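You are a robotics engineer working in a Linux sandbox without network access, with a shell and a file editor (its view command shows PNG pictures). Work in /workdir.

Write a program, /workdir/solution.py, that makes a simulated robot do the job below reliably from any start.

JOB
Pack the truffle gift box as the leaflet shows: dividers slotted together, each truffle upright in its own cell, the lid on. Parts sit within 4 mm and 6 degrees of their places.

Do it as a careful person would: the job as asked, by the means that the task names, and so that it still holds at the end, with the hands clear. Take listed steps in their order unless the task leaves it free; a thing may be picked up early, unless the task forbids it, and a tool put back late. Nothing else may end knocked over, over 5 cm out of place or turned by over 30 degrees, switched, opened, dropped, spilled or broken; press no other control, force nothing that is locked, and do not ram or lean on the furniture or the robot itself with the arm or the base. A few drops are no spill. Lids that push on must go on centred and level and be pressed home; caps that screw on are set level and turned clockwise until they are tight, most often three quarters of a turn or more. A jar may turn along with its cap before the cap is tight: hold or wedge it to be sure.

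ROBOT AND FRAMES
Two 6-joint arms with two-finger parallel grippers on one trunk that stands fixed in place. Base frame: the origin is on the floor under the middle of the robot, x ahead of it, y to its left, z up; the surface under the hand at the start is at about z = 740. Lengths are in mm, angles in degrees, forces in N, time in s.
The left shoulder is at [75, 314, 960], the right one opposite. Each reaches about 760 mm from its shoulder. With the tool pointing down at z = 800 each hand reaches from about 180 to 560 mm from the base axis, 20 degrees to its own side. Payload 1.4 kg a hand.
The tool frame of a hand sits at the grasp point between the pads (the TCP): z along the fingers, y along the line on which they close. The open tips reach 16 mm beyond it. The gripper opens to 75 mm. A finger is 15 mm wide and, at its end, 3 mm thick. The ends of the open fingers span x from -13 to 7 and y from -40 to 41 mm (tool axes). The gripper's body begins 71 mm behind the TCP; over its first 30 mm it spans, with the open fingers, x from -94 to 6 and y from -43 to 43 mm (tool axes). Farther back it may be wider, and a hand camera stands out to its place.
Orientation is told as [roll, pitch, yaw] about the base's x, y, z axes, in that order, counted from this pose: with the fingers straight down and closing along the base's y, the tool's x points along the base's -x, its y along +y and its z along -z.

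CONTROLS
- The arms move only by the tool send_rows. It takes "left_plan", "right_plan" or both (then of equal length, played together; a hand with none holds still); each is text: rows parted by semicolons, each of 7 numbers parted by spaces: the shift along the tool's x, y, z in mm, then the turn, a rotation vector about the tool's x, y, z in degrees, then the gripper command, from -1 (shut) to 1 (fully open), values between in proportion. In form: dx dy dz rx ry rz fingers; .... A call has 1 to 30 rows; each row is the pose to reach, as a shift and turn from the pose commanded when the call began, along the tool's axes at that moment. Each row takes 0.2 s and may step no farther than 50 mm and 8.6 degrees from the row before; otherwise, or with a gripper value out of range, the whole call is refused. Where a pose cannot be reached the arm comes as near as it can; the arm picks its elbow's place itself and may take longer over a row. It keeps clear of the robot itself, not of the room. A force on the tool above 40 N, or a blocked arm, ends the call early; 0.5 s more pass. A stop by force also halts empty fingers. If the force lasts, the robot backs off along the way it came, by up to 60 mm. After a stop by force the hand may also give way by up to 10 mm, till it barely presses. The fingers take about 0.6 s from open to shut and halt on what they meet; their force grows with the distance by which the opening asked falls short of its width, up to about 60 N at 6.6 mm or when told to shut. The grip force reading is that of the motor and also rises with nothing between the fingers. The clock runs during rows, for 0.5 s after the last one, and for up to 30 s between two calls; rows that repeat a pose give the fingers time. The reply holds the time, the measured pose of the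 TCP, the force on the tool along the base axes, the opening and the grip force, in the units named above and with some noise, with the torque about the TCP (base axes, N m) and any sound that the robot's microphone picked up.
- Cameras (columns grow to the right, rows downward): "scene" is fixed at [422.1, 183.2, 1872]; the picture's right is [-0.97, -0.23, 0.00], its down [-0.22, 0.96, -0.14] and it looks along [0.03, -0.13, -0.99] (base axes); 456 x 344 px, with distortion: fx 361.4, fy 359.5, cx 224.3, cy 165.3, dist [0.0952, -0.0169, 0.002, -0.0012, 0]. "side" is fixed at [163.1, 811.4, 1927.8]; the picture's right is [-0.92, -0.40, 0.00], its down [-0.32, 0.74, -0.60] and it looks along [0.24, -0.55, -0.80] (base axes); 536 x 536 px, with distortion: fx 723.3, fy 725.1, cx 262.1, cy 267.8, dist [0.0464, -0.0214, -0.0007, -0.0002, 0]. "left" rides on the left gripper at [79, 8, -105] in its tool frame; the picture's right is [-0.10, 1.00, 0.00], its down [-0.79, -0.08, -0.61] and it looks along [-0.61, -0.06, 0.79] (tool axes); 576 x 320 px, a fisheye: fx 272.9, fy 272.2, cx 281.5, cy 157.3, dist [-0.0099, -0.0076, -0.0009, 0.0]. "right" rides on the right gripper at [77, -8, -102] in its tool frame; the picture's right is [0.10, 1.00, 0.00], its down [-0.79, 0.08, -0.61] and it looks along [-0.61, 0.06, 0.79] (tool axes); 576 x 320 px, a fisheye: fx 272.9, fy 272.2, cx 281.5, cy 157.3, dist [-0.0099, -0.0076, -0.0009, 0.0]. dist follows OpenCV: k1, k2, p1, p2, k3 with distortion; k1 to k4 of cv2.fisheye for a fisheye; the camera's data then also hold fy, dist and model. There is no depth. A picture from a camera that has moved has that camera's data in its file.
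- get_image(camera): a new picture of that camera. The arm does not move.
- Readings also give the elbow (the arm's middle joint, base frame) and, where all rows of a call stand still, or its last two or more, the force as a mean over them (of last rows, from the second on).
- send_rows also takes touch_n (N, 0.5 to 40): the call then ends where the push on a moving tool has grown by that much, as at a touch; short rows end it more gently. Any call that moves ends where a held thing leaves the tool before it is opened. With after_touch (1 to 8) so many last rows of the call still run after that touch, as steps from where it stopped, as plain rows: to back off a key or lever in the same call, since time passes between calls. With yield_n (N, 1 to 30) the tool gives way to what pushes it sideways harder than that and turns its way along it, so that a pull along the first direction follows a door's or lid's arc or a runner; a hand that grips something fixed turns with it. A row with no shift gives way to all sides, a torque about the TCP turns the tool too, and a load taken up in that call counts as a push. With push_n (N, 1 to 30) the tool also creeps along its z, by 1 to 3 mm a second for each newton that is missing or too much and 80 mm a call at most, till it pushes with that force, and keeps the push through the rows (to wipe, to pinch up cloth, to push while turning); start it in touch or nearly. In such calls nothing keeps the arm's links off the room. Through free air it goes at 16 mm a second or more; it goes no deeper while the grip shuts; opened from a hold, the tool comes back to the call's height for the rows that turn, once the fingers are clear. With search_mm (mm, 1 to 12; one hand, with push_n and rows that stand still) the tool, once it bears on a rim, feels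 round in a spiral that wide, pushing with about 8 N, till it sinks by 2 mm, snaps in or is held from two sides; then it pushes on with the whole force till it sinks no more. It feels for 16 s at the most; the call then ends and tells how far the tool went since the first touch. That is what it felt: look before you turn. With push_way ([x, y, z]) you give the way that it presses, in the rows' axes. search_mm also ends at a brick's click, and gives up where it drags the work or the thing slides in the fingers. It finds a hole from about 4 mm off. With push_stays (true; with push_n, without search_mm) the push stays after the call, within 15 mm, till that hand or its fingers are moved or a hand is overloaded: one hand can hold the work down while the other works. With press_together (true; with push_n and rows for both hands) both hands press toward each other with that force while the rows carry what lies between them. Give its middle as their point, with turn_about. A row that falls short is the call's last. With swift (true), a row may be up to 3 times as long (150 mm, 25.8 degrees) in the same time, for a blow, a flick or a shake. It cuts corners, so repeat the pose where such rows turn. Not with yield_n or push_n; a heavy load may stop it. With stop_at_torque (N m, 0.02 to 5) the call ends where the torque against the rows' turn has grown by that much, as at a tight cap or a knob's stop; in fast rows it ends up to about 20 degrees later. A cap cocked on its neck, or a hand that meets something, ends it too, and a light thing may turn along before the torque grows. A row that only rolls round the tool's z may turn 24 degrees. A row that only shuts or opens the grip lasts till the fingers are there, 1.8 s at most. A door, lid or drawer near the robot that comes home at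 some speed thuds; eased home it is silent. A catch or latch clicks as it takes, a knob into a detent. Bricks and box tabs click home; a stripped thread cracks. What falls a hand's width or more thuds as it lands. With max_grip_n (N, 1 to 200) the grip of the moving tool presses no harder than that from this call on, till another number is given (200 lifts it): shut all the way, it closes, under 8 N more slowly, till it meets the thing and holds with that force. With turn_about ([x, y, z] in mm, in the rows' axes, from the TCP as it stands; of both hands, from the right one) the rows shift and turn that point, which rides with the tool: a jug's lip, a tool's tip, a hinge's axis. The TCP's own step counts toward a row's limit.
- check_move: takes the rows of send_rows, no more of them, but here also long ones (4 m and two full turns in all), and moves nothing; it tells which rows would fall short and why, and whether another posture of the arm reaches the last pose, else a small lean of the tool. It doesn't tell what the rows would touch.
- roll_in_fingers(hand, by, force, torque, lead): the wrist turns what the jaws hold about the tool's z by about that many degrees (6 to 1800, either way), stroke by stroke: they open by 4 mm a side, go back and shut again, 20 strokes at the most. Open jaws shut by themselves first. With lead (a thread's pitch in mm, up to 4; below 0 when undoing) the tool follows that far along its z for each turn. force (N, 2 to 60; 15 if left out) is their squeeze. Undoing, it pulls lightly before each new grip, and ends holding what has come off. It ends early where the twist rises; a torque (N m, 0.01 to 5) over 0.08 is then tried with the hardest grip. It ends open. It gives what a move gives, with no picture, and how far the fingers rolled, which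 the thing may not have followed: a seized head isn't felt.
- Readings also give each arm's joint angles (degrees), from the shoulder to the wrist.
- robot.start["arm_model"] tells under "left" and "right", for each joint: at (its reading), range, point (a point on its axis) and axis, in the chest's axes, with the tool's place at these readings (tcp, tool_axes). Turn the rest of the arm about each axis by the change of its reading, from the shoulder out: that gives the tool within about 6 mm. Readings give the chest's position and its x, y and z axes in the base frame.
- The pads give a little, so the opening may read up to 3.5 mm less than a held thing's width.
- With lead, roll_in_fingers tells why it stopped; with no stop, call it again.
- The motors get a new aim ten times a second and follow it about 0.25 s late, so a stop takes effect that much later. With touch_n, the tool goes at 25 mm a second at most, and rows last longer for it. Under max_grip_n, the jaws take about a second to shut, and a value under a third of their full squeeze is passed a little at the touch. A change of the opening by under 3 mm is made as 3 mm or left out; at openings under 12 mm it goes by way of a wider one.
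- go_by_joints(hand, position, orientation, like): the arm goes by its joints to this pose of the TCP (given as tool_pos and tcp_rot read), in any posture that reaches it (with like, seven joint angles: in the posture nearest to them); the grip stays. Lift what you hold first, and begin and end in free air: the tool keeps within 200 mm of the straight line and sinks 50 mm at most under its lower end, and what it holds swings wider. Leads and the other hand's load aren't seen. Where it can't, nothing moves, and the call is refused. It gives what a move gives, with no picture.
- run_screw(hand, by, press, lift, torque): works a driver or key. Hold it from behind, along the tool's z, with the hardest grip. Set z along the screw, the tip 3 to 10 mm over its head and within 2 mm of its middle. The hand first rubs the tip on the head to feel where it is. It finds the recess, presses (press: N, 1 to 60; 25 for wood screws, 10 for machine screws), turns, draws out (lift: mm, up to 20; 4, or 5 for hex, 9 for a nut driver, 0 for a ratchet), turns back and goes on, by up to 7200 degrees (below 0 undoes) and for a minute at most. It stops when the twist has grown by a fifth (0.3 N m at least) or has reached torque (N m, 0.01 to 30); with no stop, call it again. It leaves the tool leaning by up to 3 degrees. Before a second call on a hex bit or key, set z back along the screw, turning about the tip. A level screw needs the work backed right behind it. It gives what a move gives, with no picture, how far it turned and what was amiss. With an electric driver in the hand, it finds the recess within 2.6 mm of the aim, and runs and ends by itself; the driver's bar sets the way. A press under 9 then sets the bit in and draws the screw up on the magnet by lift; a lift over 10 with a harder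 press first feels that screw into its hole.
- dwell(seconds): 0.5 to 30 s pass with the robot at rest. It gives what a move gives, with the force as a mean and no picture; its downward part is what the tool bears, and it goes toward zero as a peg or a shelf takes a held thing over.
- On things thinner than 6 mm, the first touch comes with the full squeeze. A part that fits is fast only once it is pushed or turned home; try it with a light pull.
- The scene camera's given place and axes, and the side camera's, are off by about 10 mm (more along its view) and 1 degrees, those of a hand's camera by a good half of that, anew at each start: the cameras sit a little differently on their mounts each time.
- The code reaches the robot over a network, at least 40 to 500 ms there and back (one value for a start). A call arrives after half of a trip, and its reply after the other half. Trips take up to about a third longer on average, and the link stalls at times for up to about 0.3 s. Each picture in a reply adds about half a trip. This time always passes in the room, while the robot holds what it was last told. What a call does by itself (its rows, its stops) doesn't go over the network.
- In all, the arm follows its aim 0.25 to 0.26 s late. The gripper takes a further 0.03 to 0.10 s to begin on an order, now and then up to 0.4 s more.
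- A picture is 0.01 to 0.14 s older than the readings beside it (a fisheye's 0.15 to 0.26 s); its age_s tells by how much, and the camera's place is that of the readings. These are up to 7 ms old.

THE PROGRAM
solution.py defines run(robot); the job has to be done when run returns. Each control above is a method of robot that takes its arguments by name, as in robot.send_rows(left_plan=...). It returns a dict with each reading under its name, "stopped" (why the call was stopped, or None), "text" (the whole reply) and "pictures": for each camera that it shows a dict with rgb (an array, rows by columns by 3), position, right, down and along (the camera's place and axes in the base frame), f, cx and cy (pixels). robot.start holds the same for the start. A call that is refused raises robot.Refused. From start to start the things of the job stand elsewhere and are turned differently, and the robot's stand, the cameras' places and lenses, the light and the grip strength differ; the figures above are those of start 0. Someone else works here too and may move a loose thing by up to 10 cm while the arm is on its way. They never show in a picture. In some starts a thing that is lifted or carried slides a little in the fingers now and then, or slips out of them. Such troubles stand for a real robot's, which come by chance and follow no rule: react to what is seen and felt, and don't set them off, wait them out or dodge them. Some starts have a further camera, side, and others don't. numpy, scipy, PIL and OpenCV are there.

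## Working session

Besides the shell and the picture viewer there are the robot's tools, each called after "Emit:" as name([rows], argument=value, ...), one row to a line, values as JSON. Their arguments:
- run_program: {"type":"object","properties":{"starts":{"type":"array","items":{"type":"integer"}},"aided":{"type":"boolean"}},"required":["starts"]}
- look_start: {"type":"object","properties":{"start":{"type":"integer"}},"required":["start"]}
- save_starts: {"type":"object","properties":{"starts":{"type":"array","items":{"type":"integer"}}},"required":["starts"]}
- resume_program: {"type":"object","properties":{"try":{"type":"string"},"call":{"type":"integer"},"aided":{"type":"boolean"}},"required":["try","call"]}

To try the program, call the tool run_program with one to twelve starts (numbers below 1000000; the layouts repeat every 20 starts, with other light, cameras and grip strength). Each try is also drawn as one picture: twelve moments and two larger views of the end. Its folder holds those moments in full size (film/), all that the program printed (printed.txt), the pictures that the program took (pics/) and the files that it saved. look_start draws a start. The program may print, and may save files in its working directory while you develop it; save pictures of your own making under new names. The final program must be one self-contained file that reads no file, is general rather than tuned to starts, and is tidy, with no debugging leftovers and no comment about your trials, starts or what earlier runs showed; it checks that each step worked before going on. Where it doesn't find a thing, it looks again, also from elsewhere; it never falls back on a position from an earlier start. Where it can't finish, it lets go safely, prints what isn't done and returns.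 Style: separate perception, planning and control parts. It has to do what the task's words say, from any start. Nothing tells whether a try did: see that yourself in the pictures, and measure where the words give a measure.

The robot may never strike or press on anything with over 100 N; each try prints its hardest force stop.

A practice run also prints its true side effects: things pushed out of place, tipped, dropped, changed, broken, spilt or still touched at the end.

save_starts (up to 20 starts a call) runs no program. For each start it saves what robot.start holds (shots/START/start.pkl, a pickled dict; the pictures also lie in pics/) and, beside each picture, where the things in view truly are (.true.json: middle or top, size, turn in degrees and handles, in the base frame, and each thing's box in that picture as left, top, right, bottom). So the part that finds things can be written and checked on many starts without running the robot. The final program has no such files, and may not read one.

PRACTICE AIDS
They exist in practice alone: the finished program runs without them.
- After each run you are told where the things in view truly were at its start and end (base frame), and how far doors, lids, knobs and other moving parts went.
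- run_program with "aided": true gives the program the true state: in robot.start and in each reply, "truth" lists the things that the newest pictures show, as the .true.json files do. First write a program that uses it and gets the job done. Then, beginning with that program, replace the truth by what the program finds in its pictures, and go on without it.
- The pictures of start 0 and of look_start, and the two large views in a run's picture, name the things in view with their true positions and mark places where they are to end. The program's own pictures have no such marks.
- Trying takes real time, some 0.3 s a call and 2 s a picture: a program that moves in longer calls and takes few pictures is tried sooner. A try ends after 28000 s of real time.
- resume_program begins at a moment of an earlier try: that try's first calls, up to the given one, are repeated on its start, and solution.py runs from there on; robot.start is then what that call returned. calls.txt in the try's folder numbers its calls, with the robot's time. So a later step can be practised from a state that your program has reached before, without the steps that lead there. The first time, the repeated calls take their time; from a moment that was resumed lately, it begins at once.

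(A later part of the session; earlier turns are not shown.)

```bash
cd /workdir; cat src/60_arm.py src/80_job.py
```

```text
# ======================================================================
# Control
# ======================================================================

class Trouble(Exception):
    """A step that could not be done."""


class Arm:
    """One arm. Callers give true poses; the readings differ from them by errors that the eye finds."""

    OPEN = 74.8

    def __init__(self, robot, hand):
        self.robot, self.hand = robot, hand
        self.side = 1 if hand == "left" else -1
        self.chain = Kinematics(self.side)
        self.set_errors(np.zeros(3), np.zeros(3))
        self._take(robot.start)
        self.aim = self.read_pose
        self.asked_opening = self.OPEN
        self.eye = Eye(robot, self)
        self.load = self.site = None

    def _take(self, reply):
        turned = Rotation.from_euler("xyz", reply[self.hand + "_tcp_rot"], degrees=True).as_matrix()
        self.read_pose = pose(reply[self.hand + "_tool_pos"], turned @ FINGERS_DOWN)
        self.opening = reply[self.hand + "_gripper_width"]
        self.force = np.array(reply[self.hand + "_ft_force"])
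        self.reply = reply

    def _call(self, control, **arguments):
        try:
            self._take(control(**arguments))
        except self.robot.Refused as refusal:
            raise Trouble("the %s arm refused: %s" % (self.hand, refusal))

    def set_errors(self, wrist, drift):
        self.offsets = np.concatenate([np.zeros(3), wrist])
        self.drift, self.lean = np.array(drift, float), np.eye(3)
        self.corrections = {}

    def attend(self, site):
        """The errors differ with the posture, so each site keeps its own corrections."""
        self.corrections[self.site] = self.drift, self.lean
        self.site = site
        self.drift, self.lean = self.corrections.get(site, (self.drift, self.lean))

    def correct(self, change):
        self.drift = self.drift + change[:3]
        self.lean = rot(change[3:]) @ self.lean

    def true_pose(self, read):
        T = self.chain.forward(self.chain.solve(read)[0] + self.offsets)
        return pose(T[:3, 3] + self.drift, self.lean @ T[:3, :3])

    def joints_for(self, T):
        q, spare = self.chain.solve(pose(T[:3, 3] - self.drift, self.lean.T @ T[:3, :3]))
        return q - self.offsets, spare

    def reaches(self, T, spare=12.0):
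        """Whether the pose leaves the elbow bent, both as it is read and as it truly is."""
        q, left = self.joints_for(T)
        return min(left, self.chain.solve(T)[1]) >= spare and bool(np.all((q > self.chain.LOW) & (q < self.chain.HIGH)))

    @property
    def pose(self):
        return self.true_pose(self.read_pose)

    @property
    def goal(self):
        """Where the tool would be if nothing touched it."""
        return self.true_pose(self.aim)

    def swing_to(self, goal):
        """A long move through free air, by the joints."""
        read = self.chain.forward(self.joints_for(goal)[0])
        angles = Rotation.from_matrix(read[:3, :3] @ FINGERS_DOWN).as_euler("xyz", degrees=True)
        self._call(self.robot.go_by_joints, hand=self.hand, position=read[:3, 3].tolist(), orientation=angles.tolist())
        self.aim = read if np.linalg.norm(difference(read, self.read_pose)) < 10 else self.read_pose

    def _path(self, goals, step):
        """Joint angles, row by row: the tool goes straight while the wrist turns evenly."""
        here, path = self.goal, []
        for goal in goals:
            start, end = self.joints_for(here)[0], self.joints_for(goal)[0]
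            change = difference(goal, here)
            turning = max(np.linalg.norm(change[3:]), abs(end[5] + end[0] - start[5] - start[0]))
            count = int(np.ceil(max(np.linalg.norm(change[:3]) / step, turning / min(6.0, step / 2.5), 0.5)))
            for share in np.arange(1, count + 1) / count:
                R = self.true_pose(self.chain.forward(start + share * (end - start)))[:3, :3]
                path.append(self.chain.forward(self.joints_for(pose(here[:3, 3] + share * change[:3], R))[0]))
            here = goal
        return path

    def move(self, *goals, step=35.0, opening=None, rest=2, touching=False, **options):
        """Goes through the goals; touching tells that the hand may end short of them.

        A move that ends in free air also corrects the estimate of where the motors aim.
        """
        path = self._path(goals, step) or [self.aim]
        path += [path[-1]] * rest
        if opening is not None:
            self.asked_opening = opening
        while path:
            part, path = path[:28], path[28:]
            fingers = np.clip(2 * self.asked_opening / self.OPEN - 1, -1, 1)
            rows = [" ".join("%.3f" % v for v in (*untwist(inverse(self.aim) @ T), fingers)) for T in part]
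            self._call(self.robot.send_rows, **{self.hand + "_plan": "; ".join(rows)}, **options)
            self.aim = part[-1]
            miss = difference(self.read_pose, self.aim)
            note("move", self.hand, self.pose[:3, 3], miss, self.force, self.opening, self.reply["stopped"])
            if self.reply["stopped"]:
                self.aim = self.read_pose
                if "left the tool" in self.reply["stopped"]:
                    self.load = None
                raise Trouble("the %s arm was stopped: %s" % (self.hand, self.reply["stopped"]))
        if goals and not touching:
            short = np.linalg.norm(miss[:3])
            self.aim = displaced(self.aim, miss * (0.5 if short < 6 else 1.0))
            if short > 25:
                raise Trouble("the %s arm doesn't get there" % self.hand)

    def settle(self, goal, within=0.7, tries=4):
        """Goes to the goal and works off what the joints' friction leaves."""
        for _ in range(tries):
            self.move(goal, step=15.0, rest=1)
            miss = difference(self.pose, goal)
            if np.linalg.norm(miss[:3]) < within and np.linalg.norm(miss[3:]) < 0.6 * within:
                break

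    def rise(self, by, **options):
        self.move(shift(z=by) @ self.goal, **options)

    def fingers(self, opening, rest=3, **options):
        self.move(opening=opening, rest=rest, **options)

    def grip(self, site, thing, force):
        """Shuts the fingers on a thing of the site."""
        self.fingers(0, rest=7, max_grip_n=force)
        site.things = [other for other in site.things if other is not thing]
        self.load, thing.source = thing, site

    def let_go(self, opening):
        self.fingers(opening)
        self.load = None

    def park(self):
        """Goes up and back to the arm's own side, unless it is there."""
        here, goal = self.pose, parking_pose(self.side)
        if np.linalg.norm(difference(here, goal)) > 20:
            self.move(at_height(here, max(here[2, 3], TABLE_Z + 110)), goal)

    def see(self, site, *spreads, **options):
        view = self.eye.look(site, spreads or (NEAR, FAR), **options)
        if not view:
            raise Trouble("lost sight of the " + site.name)
        return view

    def carrying_to(self, place):
        """The tool pose that has the load at this place."""
        return place @ inverse(self.load.held)


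class Packer:
    """The job, step by step. A step that runs into trouble is begun again after a fresh look round."""

    TRIES = 5

    def __init__(self, robot):
        self.robot = robot
        self.left, self.right = self.arms = [Arm(robot, hand) for hand in ("left", "right")]
        self.box, self.lid = Site("box", BOX), Site("lid", LID)
        self.trays = {arm: Site(arm.hand + " tray", TRAY) for arm in self.arms}
        self.box_at_hand = False
        self.allowance = 0.5
        self.steps = self.plan()

    def plan(self):
        """The steps, as (name, function, its arguments)."""
        return ([("wake the %s arm" % arm.hand, wake, arm) for arm in (self.right, self.left)]
                + [("find the box, the lid and the trays", self.take_overview)]
                + [("calibrate the %s arm" % arm.hand, self.calibrate, arm) for arm in self.arms]
                + [("place a " + kind, self.transfer, kind, place) for kind, place in leaflet()]
                + [("push the %s tray back" % arm.hand, self.tidy, arm) for arm in self.arms]
                + [("check the truffles", self.inspect), ("put the lid on", self.close_box)])

    def work(self):
        while self.steps:
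            checkpoint(self)
            name, step, *arguments = self.steps[0]
            for attempt in range(self.TRIES):
                try:
                    if attempt:
                        self.recover()
                    step(*arguments)
                    break
                except Trouble as trouble:
                    print("Trouble (%s): %s" % (name, trouble))
                    note("TROUBLE", name, trouble)
            else:
                return
            self.steps.pop(0)

    def use(self, arm):
        """Gives the work space to this arm."""
        for other in self.arms:
            if other is not arm:
                other.park()
        return arm

    def recover(self):
        """Clears the hands, and forgets what may have changed."""
        for arm in self.arms:
            arm.aim = arm.read_pose
            if not arm.load and arm.asked_opening < 14:
                arm.fingers(arm.opening + 4 if arm.opening > 16 else 16)
            arm.park()
            if arm.load:
                check_load(arm, arm.eye.view())
            self.trays[arm].things = []
        self.box_at_hand = False
        self.take_overview()

    def take_overview(self):
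        """Finds the sites with the fixed cameras."""
        for arm in self.arms:
            arm.park()
        sites = {"box": self.box, "lid": self.lid, "left": self.trays[self.left], "right": self.trays[self.right]}
        for camera in ("scene", "side", "scene"):
            if sites and camera in self.robot.start["pictures"]:
                for name, found in overview(View(self.robot.get_image(camera=camera)["pictures"][camera])).items():
                    if found is not None and name in sites:
                        sites.pop(name).take_hint(found)
        for site in sites.values():
            if site.pose is None:
                raise Trouble("can't find the " + site.name)

    def bring_box(self):
        """Makes sure that the box stands at the work place."""
        for _ in range(4):
            if self.box_at_hand:
                return
            arm = self.use(self.right if self.left.load else self.left)
            find(arm, self.box)
            self.box_at_hand = at_work_place(self.box)
            if not self.box_at_hand:
                fetch_box(arm, self.box)
        raise Trouble("the box doesn't come along")

    def calibrate(self, arm):
        self.bring_box()
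        calibrate(self.use(arm), self.box)

    def choose(self, kind):
        """The nearest loose part of this kind, and the arm that has it on its tray."""
        def choices():
            return [(arm, thing) for arm, tray in self.trays.items() for thing in tray.things if thing.kind == kind]

        for arm in sorted(self.arms, key=lambda arm: len(self.trays[arm].things)):
            if not choices():
                survey(self.use(arm), self.trays[arm], self.box, self.lid)
        if not choices():
            raise Trouble("can't find a " + kind)
        return min(choices(), key=lambda choice: self.trays[choice[0]].distance(choice[1]))

    def transfer(self, kind, place):
        self.bring_box()
        packed = next((thing for thing in self.box.things if apart(thing.place, place) < 10 and thing.kind == kind), None)
        if packed and apart(packed.place, place) < TOLERANCE:
            return
        arm = next((arm for arm in self.arms if arm.load), None)
        arm, thing = (arm, arm.load) if arm else (self.left, packed) if packed else self.choose(kind)
        tray, place = self.trays[self.use(arm)], facing_on(self.box, place, -45 * arm.side)
        if thing.shape is not TRUFFLE:
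            if not arm.load:
                pull_tray(arm, tray, thing)
                take_card(arm, tray, thing)
            set_card(arm, self.box, place)
            return
        if not arm.load and not packed:
            thing.place = thing.place @ turn(z=bearing(arm, tray.pose @ thing.place) - heading(tray.pose @ thing.place))
            take_truffle(arm, tray, thing, truffle_grip(place), 46)
        for _ in range(3):
            if not arm.load:
                thing.place = pose(thing.place[:3, 3], place[:3, :3])
                take_truffle(arm, self.box, thing, truffle_grip(place), IN_CELL)
            miss = set_truffle(arm, self.box, place, self.allowance)
            far = np.hypot(*miss) > TOLERANCE
            self.allowance = np.clip(self.allowance - (0.7 if far else 0.25) * miss[0], -2.5, 2.5)
            if not far:
                return

    def tidy(self, arm):
        tray = self.trays[arm]
        if tray.home is not None:
            return_tray(self.use(arm), tray)

    def inspect(self):
        """Looks at all truffles once more, and sets right those that have shifted or are missing."""
        self.bring_box()
        check_truffles(self.use(self.left), self.box)
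        for kind, place in leaflet():
            self.transfer(kind, place)

    def close_box(self):
        arm, watcher = self.right, self.left
        if not arm.load:
            if apart(self.lid.pose, self.box.last_seen) < BOX_SIZE[1]:
                self.lid.pose = at_height(self.lid.pose, TABLE_Z + WINDOW)
            find(self.use(arm), self.lid)
            take_lid(arm, self.lid)
        self.bring_box()
        watcher.park()
        watcher.attend(self.box)
        watcher.move(watching_pose(watcher, self.box), opening=Arm.OPEN)
        see_box(watcher, self.box)
        set_lid(arm, watcher, self.box)

    def withdraw(self):
        for arm in sorted(self.arms, key=lambda arm: arm.load is not None):
            with suppress(Trouble):
                arm.aim = arm.read_pose
                if arm.load:
                    put_back(arm)
            with suppress(Trouble):
                arm.let_go(max(arm.opening + 3, 16) if arm.asked_opening < 14 else arm.asked_opening)
                arm.park()


def run(robot):
    packer = Packer(robot)
    packer.work()
    packer.withdraw()
    for name, *_ in packer.steps:
        print("Not done:", name)
```

```bash
cd /workdir; cat src/70_skills.py
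```

```text
def wake(arm):
    """Parks the arm and finds how its camera sits."""
    with suppress(Trouble):
        arm.swing_to(parking_pose(arm.side))
    for yaw in (0, -25, 25):
        arm.move(parking_pose(arm.side) @ turn(z=yaw * arm.side))
        shots = []
        for opening in (20, 45, Arm.OPEN):
            arm.fingers(opening)
            shots.append((arm.eye.picture(), arm.opening))
        if arm.eye.fit_mount(shots):
            break


def find(arm, site):
    """Looks for the box or the lid where it is thought to be and where it last was, from one side after the other."""
    arm.attend(site)
    guesses = [site.pose] + [T for T in [site.last_seen] if T is not None and apart(T, site.pose) > 40]
    for ahead, aside, height, yaw in ((-80, 0, 110, 0), (-110, 50, 160, -20), (-110, -50, 160, 20)):
        for site.pose in guesses:
            arm.move(viewpoint(arm, site, ahead, aside, height, yaw, 20), opening=Arm.OPEN)
            if arm.eye.look(site, (UNKNOWN, FAR), least=0.55):
                return
    raise Trouble("can't find the " + site.name)


def fetch_box(arm, box):
    """Draws the box to the work place by an end wall."""
    end = inverse(box.pose) @ facing(box.pose, 90 * arm.side)
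    depth, opening = (9, 14) if box.things else (12, 30)
    grip = end @ wall_grip(arm, box.pose @ end, depth)
    for height in (45, 18):
        arm.move(shift(z=height) @ box.pose @ grip, opening=opening)
        arm.see(box)
    arm.move(box.pose @ grip, step=15, touching=True)
    arm.fingers(2.5, rest=4)
    box.pose = flat_pose(*WORK_PLACE, TABLE_Z, 90 * arm.side) @ inverse(end)
    arm.move(shift(z=1) @ box.pose @ grip, step=15, touching=True)
    arm.fingers(min(opening, 20))
    arm.move(shift(z=50) @ arm.pose)


def calibrate(arm, box):
    """Learns the arm's errors by looking at the box from three sides."""
    sightings = []
    arm.attend(box)
    for ahead, aside, height, yaw in ((-60, 0, 110, 0), (-20, 55, 90, -35), (-20, -55, 90, 35)):
        arm.move(viewpoint(arm, box, ahead, aside, height, yaw), opening=Arm.OPEN)
        arm.see(box, *((NEAR, UNKNOWN) if sightings else (UNKNOWN, FAR)))
        sightings.append((arm.read_pose, inverse(arm.pose) @ box.pose))
        if not arm.eye.learn(box, sightings):
            arm.set_errors(np.zeros(3), np.zeros(3))
            raise Trouble("the looks at the box don't agree")


def survey(arm, tray, box, lid):
    """Finds the dividers and the truffles on the tray and next to it."""
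    tray.things, views = [], []
    arm.attend(tray)
    for ahead, aside, yaw in ((-90, 50, -45), (-125, 0, 0), (-90, -50, 45)):
        arm.move(viewpoint(arm, tray, ahead, aside, 130, yaw), opening=Arm.OPEN)
        view = arm.eye.look(tray, [(4, 1, 1.5, 0.4) if views else (18, 2.5, 1.5, 0.4)])
        views += [view] if view else []
    if not views:
        raise Trouble("can't find the " + tray.name)
    find_dividers(tray, views)
    find_truffles(tray, views, 40, [(box, BOX_SIZE), (lid, LID_SIZE)])
    note("survey", [(t.kind[:3], *(tray.pose @ t.place)[:2, 3].round().astype(int).tolist()) for t in tray.things])


def aim_at(arm, site, thing, grip, heights, opening):
    """Comes down over a thing, looking at each height; grip is the tool's pose in the thing's frame."""
    arm.attend(site)
    for height in heights:
        arm.move(shift(z=height) @ site.pose @ thing.place @ grip, opening=opening)
        if site.fit(thing, [arm.see(site, NEAR)], (4, 3, 1)) < 0.45:
            raise Trouble("lost sight of the " + thing.kind)


def pull_tray(arm, tray, wanted):
    """Draws the tray near by a divider, till the hand can take all of them upright."""
    def reach_with(card, way, spare):
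        return arm.reaches(shift(-way) @ tray.pose @ card.place @ card_pinch(card.shape), spare)

    cards = sorted((thing for thing in tray.things if isinstance(thing.shape, Divider)), key=tray.distance)
    for card in cards:
        card.place = facing_on(tray, card.place, -90 * arm.side)
    if reach_with(wanted, 0, 10):
        return
    way = next((way for way in range(0, 200, 10) if reach_with(cards[-1], way, 22)), None)
    if way is None:
        raise Trouble("can't reach the " + wanted.kind)
    start = tray.pose @ cards[0].place
    hook = inverse(start) @ least_lean(arm, lambda roll: card_grip(start, depth=11, roll=roll * arm.side))
    aim_at(arm, tray, cards[0], hook, (70, 25), 18)
    start = tray.pose @ cards[0].place
    tray.home = tray.pose if tray.home is None else tray.home
    arm.move(start @ hook, step=15)
    # The wrist bends under the pull and would lift the card, so the path sinks.
    end = card_grip(shift(-way - 35, -8 * arm.side) @ start, depth=20)
    arm.move(shift(-30, 0, -8) @ start @ hook, end, step=10, touching=True)
    arm.move(shift(6) @ card_grip(flat_pose(*arm.pose[:2, 3], start[2, 3], heading(start)), depth=18), step=10, touching=True)
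    tray.pose = shift(*(arm.pose[:2, 3] - start[:2, 3]) + (3, 0)) @ tray.pose
    arm.rise(45)
    arm.see(tray, (8, 3, 2, 0.5))
    note("pulled", tray.pose[:3, 3], heading(tray.pose), truth("long"))


def return_tray(arm, tray):
    """Pushes the tray back to where it stood, with a fingertip on each side of its near edge's middle."""
    arm.attend(tray)
    for _ in range(4):
        arm.move(viewpoint(arm, tray, -125, 0, 130), opening=Arm.OPEN)
        arm.see(tray, (10, 4, 1.5, 0.4))
        note("pushed", tray.pose[:3, 3], heading(tray.pose), tray.home[:3, 3], heading(tray.home))
        if apart(tray.pose, tray.home) < 30:
            return
        edge = (-TRAY_SIZE[0], 0, 2)
        start, end = facing(tray.pose, 0) @ tips_at(edge), facing(tray.home, 0) @ tips_at(edge, pitch=10)
        arm.move(shift(-14, 0, 70) @ start, shift(-14, 0, 20) @ start)
        arm.move(shift(-14) @ start, shift(15) @ start, shift(25) @ end, step=10, touching=True)
        tray.pose = shift(*(arm.pose[:2, 3] - start[:2, 3])) @ tray.pose
        arm.move(shift(-20) @ arm.pose, shift(-20, 0, 70) @ arm.pose)
    raise Trouble("the %s doesn't slide back" % tray.name)


def see_box(arm, box, **options):
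    view = arm.see(box, **options)
    if not at_work_place(box):
        raise Trouble("the box has moved")
    return view


def offset(arm, box, place, **options):
    """Looks how far the load is from a place in the box, along that place's axes."""
    miss = untwist(inverse(place) @ arm.eye.hand_in(see_box(arm, box, **options)) @ arm.load.held)
    note("offset", miss, truth("box"), truth(arm.load.kind, box.pose @ place))
    return miss


def check_grip(arm):
    """A thick load has gone if the fingers have shut."""
    if arm.opening < 16:
        kind, arm.load = arm.load.kind, None
        raise Trouble("the %s isn't in the fingers" % kind)


def check_load(arm, view):
    """Finds whether the load is still in the fingers, and how it lies there now."""
    load = arm.load
    if isinstance(load.shape, Divider):
        held = arm.eye.card_in_hand(view, load.shape, load.held)
        if held is None:
            arm.load = None
            raise Trouble("the %s isn't in the fingers" % load.kind)
    else:
        check_grip(arm)
        held = arm.eye.in_hand(view, TRUFFLE, load.held, (2, 0.3, 2, 0.01, 0.01, 0.01)) if load.shape is TRUFFLE else None
    load.held = load.held if held is None else held


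def put_back(arm):
    """Sets the load down where it was taken from."""
    site = arm.load.source
    arm.attend(site)
    down = arm.carrying_to(site.pose @ arm.load.place)
    arm.move(at_height(arm.pose, TABLE_Z + 110), at_height(down, TABLE_Z + 110), touching=True)
    arm.move(down, step=10, touching=True)
    arm.let_go(arm.opening + 8)
    arm.rise(60, step=15)


def take_card(arm, site, card):
    grip = card_pinch(card.shape)
    aim_at(arm, site, card, grip, (45, 14), 14)
    arm.settle(site.pose @ card.place @ grip, within=1.2)
    error = untwist(inverse(site.pose @ card.place) @ arm.pose @ inverse(grip))
    card.held = inverse(twist(error * IN_PLANE) @ grip)
    arm.grip(site, card, 30)
    arm.rise(12, step=4, rest=0, touching=True)
    arm.rise(45)


def level_card(arm, box, rest):
    """Stands the card on something flat, so that it turns level in the fingers."""
    card = arm.load
    arm.move(arm.carrying_to(box.pose @ at_height(rest, CLEAR)))
    check_load(arm, see_box(arm, box))
    arm.move(arm.carrying_to(box.pose @ at_height(rest, WINDOW + 12)), arm.carrying_to(box.pose @ shift(z=-7) @ rest),
             step=10, touching=True)
    believed = arm.eye.hand_in(see_box(arm, box, keep=False)) @ card.held
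    level = flat_pose(*believed[:2, 3], rest[2, 3], heading(believed))
    note("level", untwist(inverse(believed) @ level), truth(card.kind, box.pose @ rest))
    card.held = card.held @ twist(untwist(inverse(believed) @ level) * IN_PLANE)
    arm.move(arm.carrying_to(box.pose @ at_height(rest, WINDOW + 2)), step=10)
    see_box(arm, box)


def set_card(arm, box, place):
    """Turns the card straight between the walls, which centre it lengthwise, and slots it home."""
    card = arm.load
    arm.attend(box)
    for aside in (0, 0, 1.5, -1.5):
        level_card(arm, box, card_rest(card.shape, place))
        above = at_height(place, WINDOW) @ shift(y=aside)
        arm.move(arm.carrying_to(box.pose @ above), step=10, touching=True)
        for _ in range(4):
            along, across, up, _, _, yaw = offset(arm, box, above)
            card.held = card.held @ shift(np.clip(along, -1, 1) - along)
            if abs(across) + card.shape.half * abs(np.radians(yaw)) < 1.2:
                break
            arm.move(arm.carrying_to(box.pose @ above) @ inverse(arm.pose) @ arm.goal, step=8, touching=True)
        arm.rise(-16 - up, step=4, touching=True)
        if arm.pose[2, 3] < arm.carrying_to(box.pose @ above)[2, 3] - 10:
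            arm.rise(-17, step=4, touching=True)
            if offset(arm, box, place, keep=False)[2] < 4:
                break
        arm.move(*(arm.carrying_to(box.pose @ at_height(above, z)) for z in (WINDOW, CLEAR)), step=8, touching=True)
    else:
        raise Trouble("the %s doesn't go home" % card.kind)
    arm.let_go(16)
    box.things.append(Thing(card.kind, LONG_SEATED if card.shape is LONG_DIVIDER else SHORT_SEATED, place))
    arm.rise(50)


def take_truffle(arm, site, truffle, grip, opening):
    aim_at(arm, site, truffle, grip, (30,), opening)
    for _ in range(3):
        arm.move(site.pose @ truffle.place @ grip, step=10)
        view = arm.see(site, NEAR)
        if site.fit(truffle, [view]) < 0.45:
            raise Trouble("lost sight of the " + truffle.kind)
        miss = difference(inverse(truffle.place) @ arm.eye.hand_in(view), grip)
        note("reach", miss)
        if np.all(np.abs(miss[:3]) < (2.0, 2.5, 1.3)):
            break
    else:
        if np.any(np.abs(miss[:3]) > 4):
            raise Trouble("can't get at the " + truffle.kind)
    truffle.held = centred(inverse(arm.eye.hand_in(view)) @ truffle.place, Truffle.CENTRE)
    arm.grip(site, truffle, 4)
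    arm.rise(60, step=15, rest=0, touching=True)
    check_grip(arm)


def set_truffle(arm, box, place, allowance):
    """Lowers the truffle into its cell, aiming off by the allowance; returns how far off it came to stand."""
    truffle = arm.load
    arm.attend(box)
    arm.move(arm.carrying_to(box.pose @ shift(z=48) @ place))
    check_load(arm, see_box(arm, box))
    for aside in (0, 0, 1.5, -1.5):
        target = place @ shift(allowance, aside)
        arm.settle(arm.carrying_to(box.pose @ target @ shift(z=24)), within=1.2, tries=2)
        if np.hypot(*offset(arm, box, target)[:2]) > 1.2:
            arm.settle(arm.carrying_to(box.pose @ target @ shift(z=24)), within=1.0, tries=3)
        down = arm.carrying_to(box.pose @ target @ shift(z=4))
        arm.move(down, step=10, touching=True)
        if arm.pose[2, 3] < down[2, 3] + 5:
            break
    else:
        raise Trouble("the %s doesn't go into its cell" % truffle.kind)
    if apart(arm.pose, down) > 1.5:
        arm.move(displaced(down, difference(down, arm.pose) * (0.7, 0.7, 0, 0, 0, 0)), touching=True)
    check_grip(arm)
    arm.let_go(IN_CELL)
    truffle.place = place
    box.things.append(truffle)
    arm.rise(45, step=10)
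    if box.fit(truffle, [see_box(arm, box)], (3, 3, 1)) < 0.55:
        check_truffles(arm, box)
    if truffle not in box.things:
        raise Trouble("the %s isn't in its cell" % truffle.kind)
    note("placed", untwist(inverse(place) @ truffle.place)[:2], allowance, truth("box"), truth(truffle.kind, box.pose @ place))
    return (inverse(place) @ truffle.place)[:2, 3]


def check_truffles(arm, box):
    """Measures where the truffles stand in the box, and strikes out those that aren't there."""
    views = []
    arm.attend(box)
    for ahead, aside, yaw in ((-20, 45, -30), (-20, -45, 30)):
        arm.move(viewpoint(arm, box, ahead, aside, 100, yaw), opening=Arm.OPEN)
        views.append(see_box(arm, box))
    box.things = [thing for thing in box.things if thing.shape is not TRUFFLE or box.fit(thing, views, (3, 3, 1)) > 0.35]


def take_lid(arm, site):
    site.pose = facing(site.pose, 90)
    grip = inverse(site.pose) @ least_lean(arm, lambda pitch: knob_grip(site.pose, pitch))
    arm.move(shift(z=35) @ site.pose @ grip, opening=48)
    arm.see(site)
    arm.move(shift(z=20) @ site.pose @ grip)
    arm.settle(site.pose @ grip, within=1.5)
    hand = arm.eye.hand_in(arm.see(site, NEAR, keep=False))
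    note("knob", difference(hand, grip), tilt(grip))
    lid = Thing("lid", LID, np.eye(4))
    lid.held = centred(inverse(hand), (0, 0, KNOB_FOOT))
    arm.grip(site, lid, 45)
    arm.rise(70, step=15)
    check_grip(arm)


def see_lid(watcher, box, guess, spread=(2, 2, 2, 1, 1, 1)):
    """The lid's pose in the box's frame."""
    view = watcher.see(box, (2, 0.7, 0.3, 0.1), NEAR, covers=[(LID, guess)])
    hand = watcher.eye.hand_in(view)
    seen = watcher.eye.in_hand(view, LID, inverse(hand) @ guess, spread)
    if seen is None:
        raise Trouble("lost sight of the lid")
    note("lid", untwist(hand @ seen), truth("box"), truth("lid"))
    return hand @ seen


def is_seated(lid, seat):
    miss = untwist(inverse(seat) @ lid)
    return np.hypot(*miss[:2]) < 3.5 and miss[2] < 2.8 and np.hypot(*miss[3:5]) < 1.3 and abs(miss[5]) < 2.5


def set_lid(arm, watcher, box):
    """Puts the lid on and presses it home, guided by the other hand's camera."""
    def moved(lid, goal, spread=(2, 2, 2, 1, 1, 1), touching=False):
        before = arm.pose
        if touching:
            arm.move(goal, step=3, touching=True)
        else:
            arm.settle(goal, within=0.5)
        check_grip(arm)
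        return see_lid(watcher, box, inverse(box.pose) @ arm.pose @ inverse(before) @ box.pose @ lid, spread)

    seat = facing_on(box, shift(z=BOX_SIZE[2] - LID_SKIRT), 90)
    arm.attend(box)
    arm.move(*(arm.carrying_to(box.pose @ shift(z=z) @ seat) for z in (50, 25)))
    check_grip(arm)
    lid = see_lid(watcher, box, shift(z=25) @ seat, (6, 6, 6, 3, 3, 3))
    for aside in ((0, 0), (0, 0), (0, 1), (0, -1), (1, 0), (-1, 0)):
        above = seat @ shift(*aside, LID_SKIRT + 4)
        for _ in range(4):
            lid = moved(lid, box.pose @ above @ inverse(box.pose @ lid) @ arm.pose)
            miss = untwist(inverse(above) @ lid)
            if np.abs(miss[:2]).max() + 1.5 * abs(miss[5]) < 0.8:
                break
        lid = moved(lid, shift(z=-LID_SKIRT - 8 - miss[2]) @ arm.goal, (2, 2, 3, 2, 2, 1), touching=True)
        if is_seated(lid, seat):
            break
        lid = moved(lid, shift(z=LID_SKIRT + 10) @ arm.goal, (2, 2, 3, 2, 2, 1), touching=True)
    else:
        raise Trouble("the lid doesn't go on")
    arm.rise(-10, step=3, touching=True)
    arm.rise(11, touching=True)
    arm.let_go(48)
    arm.rise(70, step=15)
    if not is_seated(see_lid(watcher, box, seat), seat):
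        raise Trouble("the lid didn't stay on")
```

```bash
cd /workdir; cat src/45_eye.py src/50_survey.py src/35_fit.py
```

```text
class Thing:
    """A loose part; place is its pose on the site where it stands, held that in the tool frame."""

    def __init__(self, kind, shape, place):
        self.kind, self.shape, self.place = kind, shape, place
        self.held = self.source = None


class Site:
    """A tray, the box or the lid, with the things that stand on or in it."""

    def __init__(self, name, shape):
        self.name, self.shape, self.things = name, shape, []
        self.pose = self.last_seen = self.home = None

    def take_hint(self, found):
        """Takes a rough new pose, unless it only confirms the old one."""
        if self.pose is None:
            self.pose = found
        elif apart(self.pose, found) > 25 or abs(wrap(heading(self.pose) - heading(found), 180)) > 6:
            self.pose = facing(found, heading(self.pose))

    def distance(self, thing):
        """How far ahead of the robot the thing stands."""
        return (self.pose @ thing.place)[0, 3]

    def parts(self, without=None):
        return [(thing.shape, thing.place) for thing in self.things if thing is not without]

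    def sights(self, view, eye, placer, others):
        parts, sights = [(self.shape, np.eye(4))] + self.parts(), []
        for channel in {view.suited_to(shape): None for shape, _ in parts}:
            own = [part for part in parts if view.suited_to(part[0]) is channel]
            rest = [part for part in parts if view.suited_to(part[0]) is not channel]
            sights.append((channel, visible_edges(own, eye, rest + list(others)), placer))
        return sights

    def fit(self, thing, views, spread=(2, 2, 1)):
        """Fits the thing's place to the views; returns how much of its outline they confirm.

        The spread is (along, across, turn). A card may also lean; its top is what counts.
        """
        others = self.parts(thing) + [(self.shape, np.eye(4))]
        top, free = shift(z=CARD_HEIGHT - 4), np.eye(6)[[0, 1, 5, 3]]
        spread = np.array([*spread, 2.0]) * ((1, 1, 0.001, 0.001) if thing.shape is TRUFFLE else 1)

        def placed(x):
            return thing.place @ top @ twist(x @ free) @ inverse(top)

        def prepared(x):
            T = placed(x)
            return Fit([(view.suited_to(thing.shape), visible_edges([(thing.shape, T)], view.pose[:3, 3], others).moved(inverse(T)),
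                         lambda x, back=inverse(view.pose): back @ placed(x)) for view in views], spread, x, slack=1.3)

        fit = prepared(np.zeros(4))
        fit = fit.search(draws=600, finalists=3) if max(spread) > 2 else fit.refine((4, 3))
        fit = prepared(fit.x).refine((3, 2))
        note("fit", thing.kind, fit.support, fit.x, fit=fit if len(views) == 1 else None)
        if fit.support > 0.4:
            thing.place = thing.place @ planar(fit.x)
        return fit.support


# How far a look may correct (the site's shift, its turn, the hand's height, its lean).
NEAR, FAR, UNKNOWN = (4, 1.5, 2.5, 0.7), (35, 10, 4, 1), (18, 4, 5, 3.5)


class Eye:
    """The camera on one hand. What it sees of a site also corrects that hand's height and lean."""

    def __init__(self, robot, arm):
        self.robot, self.arm = robot, arm
        self.mount = self.told_mount = inverse(arm.read_pose) @ View(robot.start["pictures"][arm.hand]).pose

    def picture(self):
        view = View(self.robot.get_image(camera=self.arm.hand)["pictures"][self.arm.hand])
        self.arm.read_pose = view.pose @ inverse(self.told_mount)
        return view

    def fit_mount(self, shots):
        """Finds how the camera sits from pictures of the fingers, (view, opening) each."""
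        back = inverse(self.mount)
        fit = Fit([(view, finger_edges(opening), lambda x: twist(x) @ back) for view, opening in shots],
                  (4, 4, 8, 0.6, 0.6, 0.6)).search()
        note("mount", self.arm.hand, fit.support, fit.x)
        if fit.support > 0.7:
            self.mount = inverse(twist(fit.x) @ back)
        return fit.support > 0.7

    def view(self):
        """A picture with the gripper left out, posed in the tool frame."""
        view = self.picture()
        for hull in hand_hulls(self.arm.opening):
            view.hide(apply(inverse(self.mount), hull), 3)
        view.pose = self.mount
        return view

    def look(self, site, spreads=(NEAR, FAR), covers=(), keep=True, least=0.42):
        """Takes a picture and finds the site in it; returns the view, posed in the site's frame, or None.

        covers lists what else hides a part of the site, as (shape, pose in the site's frame).
        A hand that presses on something is bent: then don't keep the corrections.
        """
        view = self.view()
        hand, back, start, load = self.arm.pose, inverse(self.mount), site.pose, self.arm.load

        def change(x):
            return x[..., 3:] @ np.eye(6)[[2, 3, 4]]

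        def placer(x):
            return back @ inverse(displaced(hand, change(x))) @ start @ planar(x)

        def prepared(x, spread):
            camera = inverse(placer(x))
            others = list(covers) + ([(load.shape, camera @ back @ load.held)] if load else [])
            return Fit(site.sights(view, camera[:3, 3], placer, others), np.array(spread)[[0, 0, 1, 2, 3, 3]],
                       x, slack=1.75 if site.shape is TRAY else 1.0)

        best = None
        for spread in spreads:
            x = prepared(np.zeros(6), spread).search(draws=int(np.clip(250 * spread[0], 800, 9000))).x
            fit = prepared(x, spread).refine((3, 2))
            if best is None or fit.support > best.support + 0.03:
                best = fit
            if best.support > 0.66:
                break
        note("locate", self.arm.hand, site.name, best.support, best.x, fit=best)
        if best.support < least:
            return None
        view.pose = inverse(placer(best.x))
        if keep:
            site.pose = site.last_seen = start @ planar(best.x)
            self.arm.correct(change(best.x))
        return view

    def hand_in(self, view):
        """The tool's pose in the frame that the view is posed in."""
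        return view.pose @ inverse(self.mount)

    def in_hand(self, view, shape, guess, spread):
        """The pose of the held thing in the tool frame, or None if it isn't there."""
        start = inverse(self.mount) @ guess
        edges = visible_edges([(shape, np.eye(4))], inverse(start)[:3, 3])
        fit = Fit([(view, edges, lambda x: start @ twist(x))], spread).search(draws=800)
        note("in_hand", fit.support, fit.x, fit.deviation, fit=fit)
        return guess @ twist(fit.x) if fit.support > 0.45 else None

    def card_in_hand(self, view, shape, guess):
        """The same for a card, which shows edge on: where its gold ends tells how it lies lengthwise."""
        offsets, width = np.arange(-16, 20, 0.25), 12
        line = apply(inverse(self.mount) @ guess, np.outer(offsets - shape.half, (1, 0, 0)))
        at = view.pixels(line)
        gold = np.convolve(view.golden.colours(at)[:, 0] - DULL, np.ones(width) / width, "same")
        rise = (np.roll(gold, -width // 2) - np.roll(gold, width // 2)) * view.shows(at)
        end = width + rise[width:-width].argmax()
        note("card", offsets[end], rise[end], np.median(gold[end:]))
        level = np.median(gold[end:])
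        if level < 15:
            return None
        return guess @ shift(offsets[end]) if rise[end] > 0.55 * level else guess

    def learn(self, site, sightings):
        """Fits the arm's errors to sightings of the site: (pose read, the site's pose in the tool frame) each."""
        arm, start = self.arm, site.pose

        def misfit(x):
            arm.set_errors(x[:3], x[3:6])
            hands = [arm.true_pose(read) for read, _ in sightings]
            seen = [start @ planar(x[6:]) @ inverse(relative) for _, relative in sightings]
            drift = np.mean([hand[:3, 3] - read[:3, 3] for hand, (read, _) in zip(hands, sightings)], 0)
            return np.concatenate([difference(a, b) / (1, 1, 1.5, 0.3, 0.3, 0.3) for a, b in zip(hands, seen)]
                                  + [x[:3] / 4, drift / (1, 1, 10)])

        x = least_squares(misfit, np.zeros(9), x_scale=(1, 1, 1, 3, 3, 3, 3, 3, 1), ftol=1e-4).x
        worst = np.abs(misfit(x)).max()
        note("learn", arm.hand, x, float(worst))
        site.pose = start @ planar(x[6:])
        return worst < 4


FLAVOURS = ("carob", "coconut", "raspberry")
GRID_STEP = 2.5


def ground_grid(margin):
    """Points on a tray and on the table round it, in the tray's frame."""
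    x, y = (np.arange(-half - margin, half + margin, GRID_STEP) for half in TRAY_SIZE[:2])
    x, y = np.meshgrid(x, y)
    return np.stack([x, y, TRAY_SIZE[2] * ((np.abs(x) < TRAY_SIZE[0]) & (np.abs(y) < TRAY_SIZE[1]))], -1)


def tray_colour(view):
    colours, shown = view.sample(ground_grid(-5)[::4, ::4])
    return np.median(colours[shown], 0) if shown.sum() > 20 else np.full(3, 100.0)


def flavour(views, place):
    """A truffle's kind by the colour of its top, against the tray's grey."""
    top = np.array([[(x, y, TRUFFLE_MIDDLE + 8) for x in (-4, 0, 4) for y in (-4, 0, 4)]])
    seen = []
    for view in views:
        colours, shown = view.sample(top + place[:3, 3])
        seen += list(colours[shown] / tray_colour(view))
    if not seen:
        return None
    red, green, blue = np.median(seen, 0)
    note("colour", np.array([red, green, blue]), red / green, blue / green)
    if red < 1.2 * green:
        return "coconut" if green > 0.9 else None
    return "raspberry" if blue > 1.02 * green else "carob" if blue > 0.63 * green else None


def find_truffles(tray, views, margin, others):
    grid = ground_grid(margin)
    total, count = 0.0, 0.0
    for view in views:
        points, tangents = (part[..., 3:-2, :] for part in Truffle.rims(grid + Truffle.CENTRE, view.pose[:3, 3], 18))
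        T = inverse(view.pose)
        at, normals = view.outline(apply(T, points), rotate(T, tangents))
        shown = view.shows(at)
        total += (view.edge_response(at, normals, False, 2) * shown).mean(-1)
        count += shown.mean(-1)
    scores = total / np.maximum(count, min(1.6, 0.7 * len(views)))
    for card in tray.things:
        if isinstance(card.shape, Divider):
            along, across, _ = np.moveaxis(np.abs(apply(inverse(card.place), grid)), -1, 0)
            scores[(along < card.shape.half + 5) & (across < TRUFFLE_RADIUS - 2)] = 0
    for site, size in others:
        inside = np.abs(apply(inverse(site.pose) @ tray.pose, grid)[..., :2]) < size[:2] + 5
        scores[inside.all(-1)] = 0
    for _ in range(20):
        best = np.unravel_index(scores.argmax(), scores.shape)
        if scores[best] < 0.3:
            break
        note("peak", float(scores[best]), grid[best])
        scores[np.linalg.norm(grid - grid[best], axis=-1) < 1.7 * TRUFFLE_RADIUS] = 0
        thing = Thing("truffle", TRUFFLE, pose(grid[best]))
        if tray.fit(thing, views) > 0.55:
            thing.kind = flavour(views, thing.place)
            if thing.kind:
                tray.things.append(thing)


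def find_dividers(tray, views):
    grid = ground_grid(0)
    column = grid[:, :, None] + np.outer((3, 7, 11, 15, 19), (0, 0, 1))
    gold, count = 0.0, 0.0
    for view in views:
        colours, shown = view.sample(column)
        share = np.clip((yellowness(colours) - yellowness(tray_colour(view)) - 0.06) / 0.12, 0, 1)
        gold += (share * shown).mean(-1)
        count += shown.mean(-1)
    gold = (gold / np.maximum(count, 0.8)).astype(np.float32)
    yaws = np.arange(0, 180, 3.0)
    half = int(SHORT_DIVIDER.half / GRID_STEP)
    bar = np.zeros((2 * half + 1,) * 2, np.float32)
    bar[half] = 1 / len(bar)
    bars = [cv2.warpAffine(bar, cv2.getRotationMatrix2D((half, half), -yaw, 1), bar.shape) for yaw in yaws]
    for _ in range(8):
        scores = np.array([cv2.filter2D(gold, -1, bar, borderType=cv2.BORDER_CONSTANT) for bar in bars])
        k, row, column = np.unravel_index(scores.argmax(), scores.shape)
        if scores[k, row, column] < 0.33:
            break
        place = flat_pose(*grid[row, column], yaws[k])
        along, across = np.moveaxis(apply(inverse(place), grid)[..., :2], -1, 0)
        strip = (np.abs(across) < 4) & (np.abs(along) < 125) & (gold > 0.6 * scores[k, row, column])
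        first, last = np.percentile(along[strip], (2, 98))
        gold[(np.abs(across) < 25) & (np.abs(along) < 125)] = 0
        kind, shape = ("long divider", LONG_DIVIDER) if last - first > 127 else ("short divider", SHORT_DIVIDER)
        thing = Thing(kind, shape, place @ shift((first + last) / 2))
        note("bar", float(scores[k, row, column]), place[:3, 3], yaws[k], float(last - first))
        if last - first > 90 and tray.fit(thing, views, (5, 1.5, 1)) > 0.25:
            tray.things.append(thing)


class Fit:
    """Fits parameters so that modelled edges fall on the edges in pictures.

    A sight is (view, edges, placer): placer(x) gives the edges' pose in the
    view's camera frame. spread holds the prior standard deviations of x round zero;
    slack is how many pixels the model itself may be off.
    """

    def __init__(self, sights, spread, x=None, slack=1.0):
        self.sights = [sight for sight in sights if len(sight[1])]
        self.spread, self.slack = np.asarray(spread, float), slack
        self.x = np.zeros(len(self.spread)) if x is None else x
        self.covariance = np.diag(self.spread ** 2)
        self.shown = self.matched = [np.zeros(0, bool) for _ in self.sights]

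    def _outlines(self, x, stride=1):
        outlines = []
        for view, edges, placer in self.sights:
            T = placer(x)
            outlines.append(view.outline(apply(T, edges.points[::stride]), rotate(T, edges.tangents[::stride])))
        return outlines

    def _jacobian(self, at, normals):
        nudged = self.x + 0.01 * np.eye(len(self.x))
        pixels = np.concatenate([view.pixels(apply(placer(nudged), edges.points))
                                 for view, edges, placer in self.sights], 1)
        return ((pixels - at) * normals).sum(2).T / 0.01

    def _scores(self, xs, blur, stride):
        responses = [view.edge_response(at, normals, edges.signed[::stride], blur)
                     for (view, edges, _), (at, normals) in zip(self.sights, self._outlines(xs, stride))]
        return np.concatenate(responses, -1).mean(-1) - 0.002 * ((xs / self.spread) ** 2).sum(-1)

    def search(self, draws=2000, blurs=(12, 8, 4, 2), finalists=6):
        """Finds the parameters from afar: random draws that narrow in, then a fit of the best."""
        if not self.sights:
            return self
        random = np.random.default_rng(0)
        stride = max(1, sum(len(edges) for _, edges, _ in self.sights) // 130)
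        xs = random.normal(size=(draws, len(self.x))) * self.spread * 1.2
        xs[0] = self.x
        at, normals = (np.vstack(part) for part in zip(*self._outlines(self.x)))
        jacobian = self._jacobian(at, normals)
        stiffness = jacobian.T @ jacobian / len(at)
        for blur in blurs:
            best = self._distinct(xs, self._scores(xs, blur, stride), stiffness, blur / 3, 40)
            steps = np.linalg.inv(stiffness * 9 / blur ** 2 + np.diag(6 / self.spread ** 2))
            xs = np.repeat(best, 30, 0)
            xs = np.vstack([best, xs + random.normal(size=xs.shape) @ np.linalg.cholesky(steps).T])
        results = []
        for x in [self.x, *self._distinct(xs, self._scores(xs, blurs[-1], stride), stiffness, 2.5, finalists)]:
            self.x = x
            self.refine((5, 3, 2))
            results.append((self.weights.sum() - 0.5 * ((self.x / self.spread) ** 2).sum(), self.x))
        self.x = max(results, key=lambda result: result[0])[1]
        return self.refine((2, 2))

    @staticmethod
    def _distinct(xs, scores, stiffness, gap, count):
        """The best of xs that lie at least gap pixels from each other."""
        xs, chosen = xs[np.argsort(-scores)], []
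        while len(xs) and len(chosen) < count:
            chosen.append(xs[0])
            away = xs - xs[0]
            xs = xs[((away @ stiffness) * away).sum(1) > gap ** 2]
        return np.array(chosen)

    def refine(self, reaches=(6, 4, 2.5, 2)):
        for reach in reaches if self.sights else ():
            self._step(max(reach, 2 * self.slack))
        return self

    def _step(self, reach):
        outlines = self._outlines(self.x)
        self.shown = [view.shows(at) for (view, _, _), (at, _) in zip(self.sights, outlines)]
        found = [view.edges_near(at, normals, edges.signed, reach)
                 for (view, edges, _), (at, normals) in zip(self.sights, outlines)]
        at, normals = (np.vstack(part) for part in zip(*outlines))
        offsets, strengths = (np.vstack(part) for part in zip(*found))
        clear = strengths ** 2 / (strengths ** 2 + 0.04 ** 2) * np.concatenate(self.shown)[:, None]
        jacobian = self._jacobian(at, normals)
        prior = np.diag(self.spread ** -2.0)
        step = np.zeros(len(self.x))
        rows = np.arange(len(at))
        for width in np.geomspace(0.6 * reach, max(0.25 * reach, 0.8 * self.slack), 5):
            misses = offsets - (jacobian @ step)[:, None]
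            weights = clear / (1 + (misses / width) ** 2) ** 2
            chosen = weights.argmax(1)
            weight = weights[rows, chosen] / max(width, 1.0) ** 2
            information = jacobian.T @ (jacobian * weight[:, None]) + prior
            step = np.linalg.solve(information, jacobian.T @ (weight * offsets[rows, chosen]) - prior @ self.x)
        self.x = self.x + step
        self.covariance = np.linalg.inv(information)
        self.weights = weights[rows, chosen]
        good = (np.abs(offsets[rows, chosen] - jacobian @ step) < self.slack) & (clear[rows, chosen] > 0.2)
        self.matched = np.split(good, np.cumsum([len(s) for s in self.shown])[:-1])

    @property
    def support(self):
        """The share of the visible model edges that the pictures confirm."""
        return sum(m.sum() for m in self.matched) / max(10, sum(s.sum() for s in self.shown))

    @property
    def quality(self):
        """How clear and close the matched edges are, over all modelled ones, 0 to 1."""
        return self.weights.mean() if self.sights else 0.0

    @property
    def deviation(self):
        return np.sqrt(np.diag(self.covariance))
```

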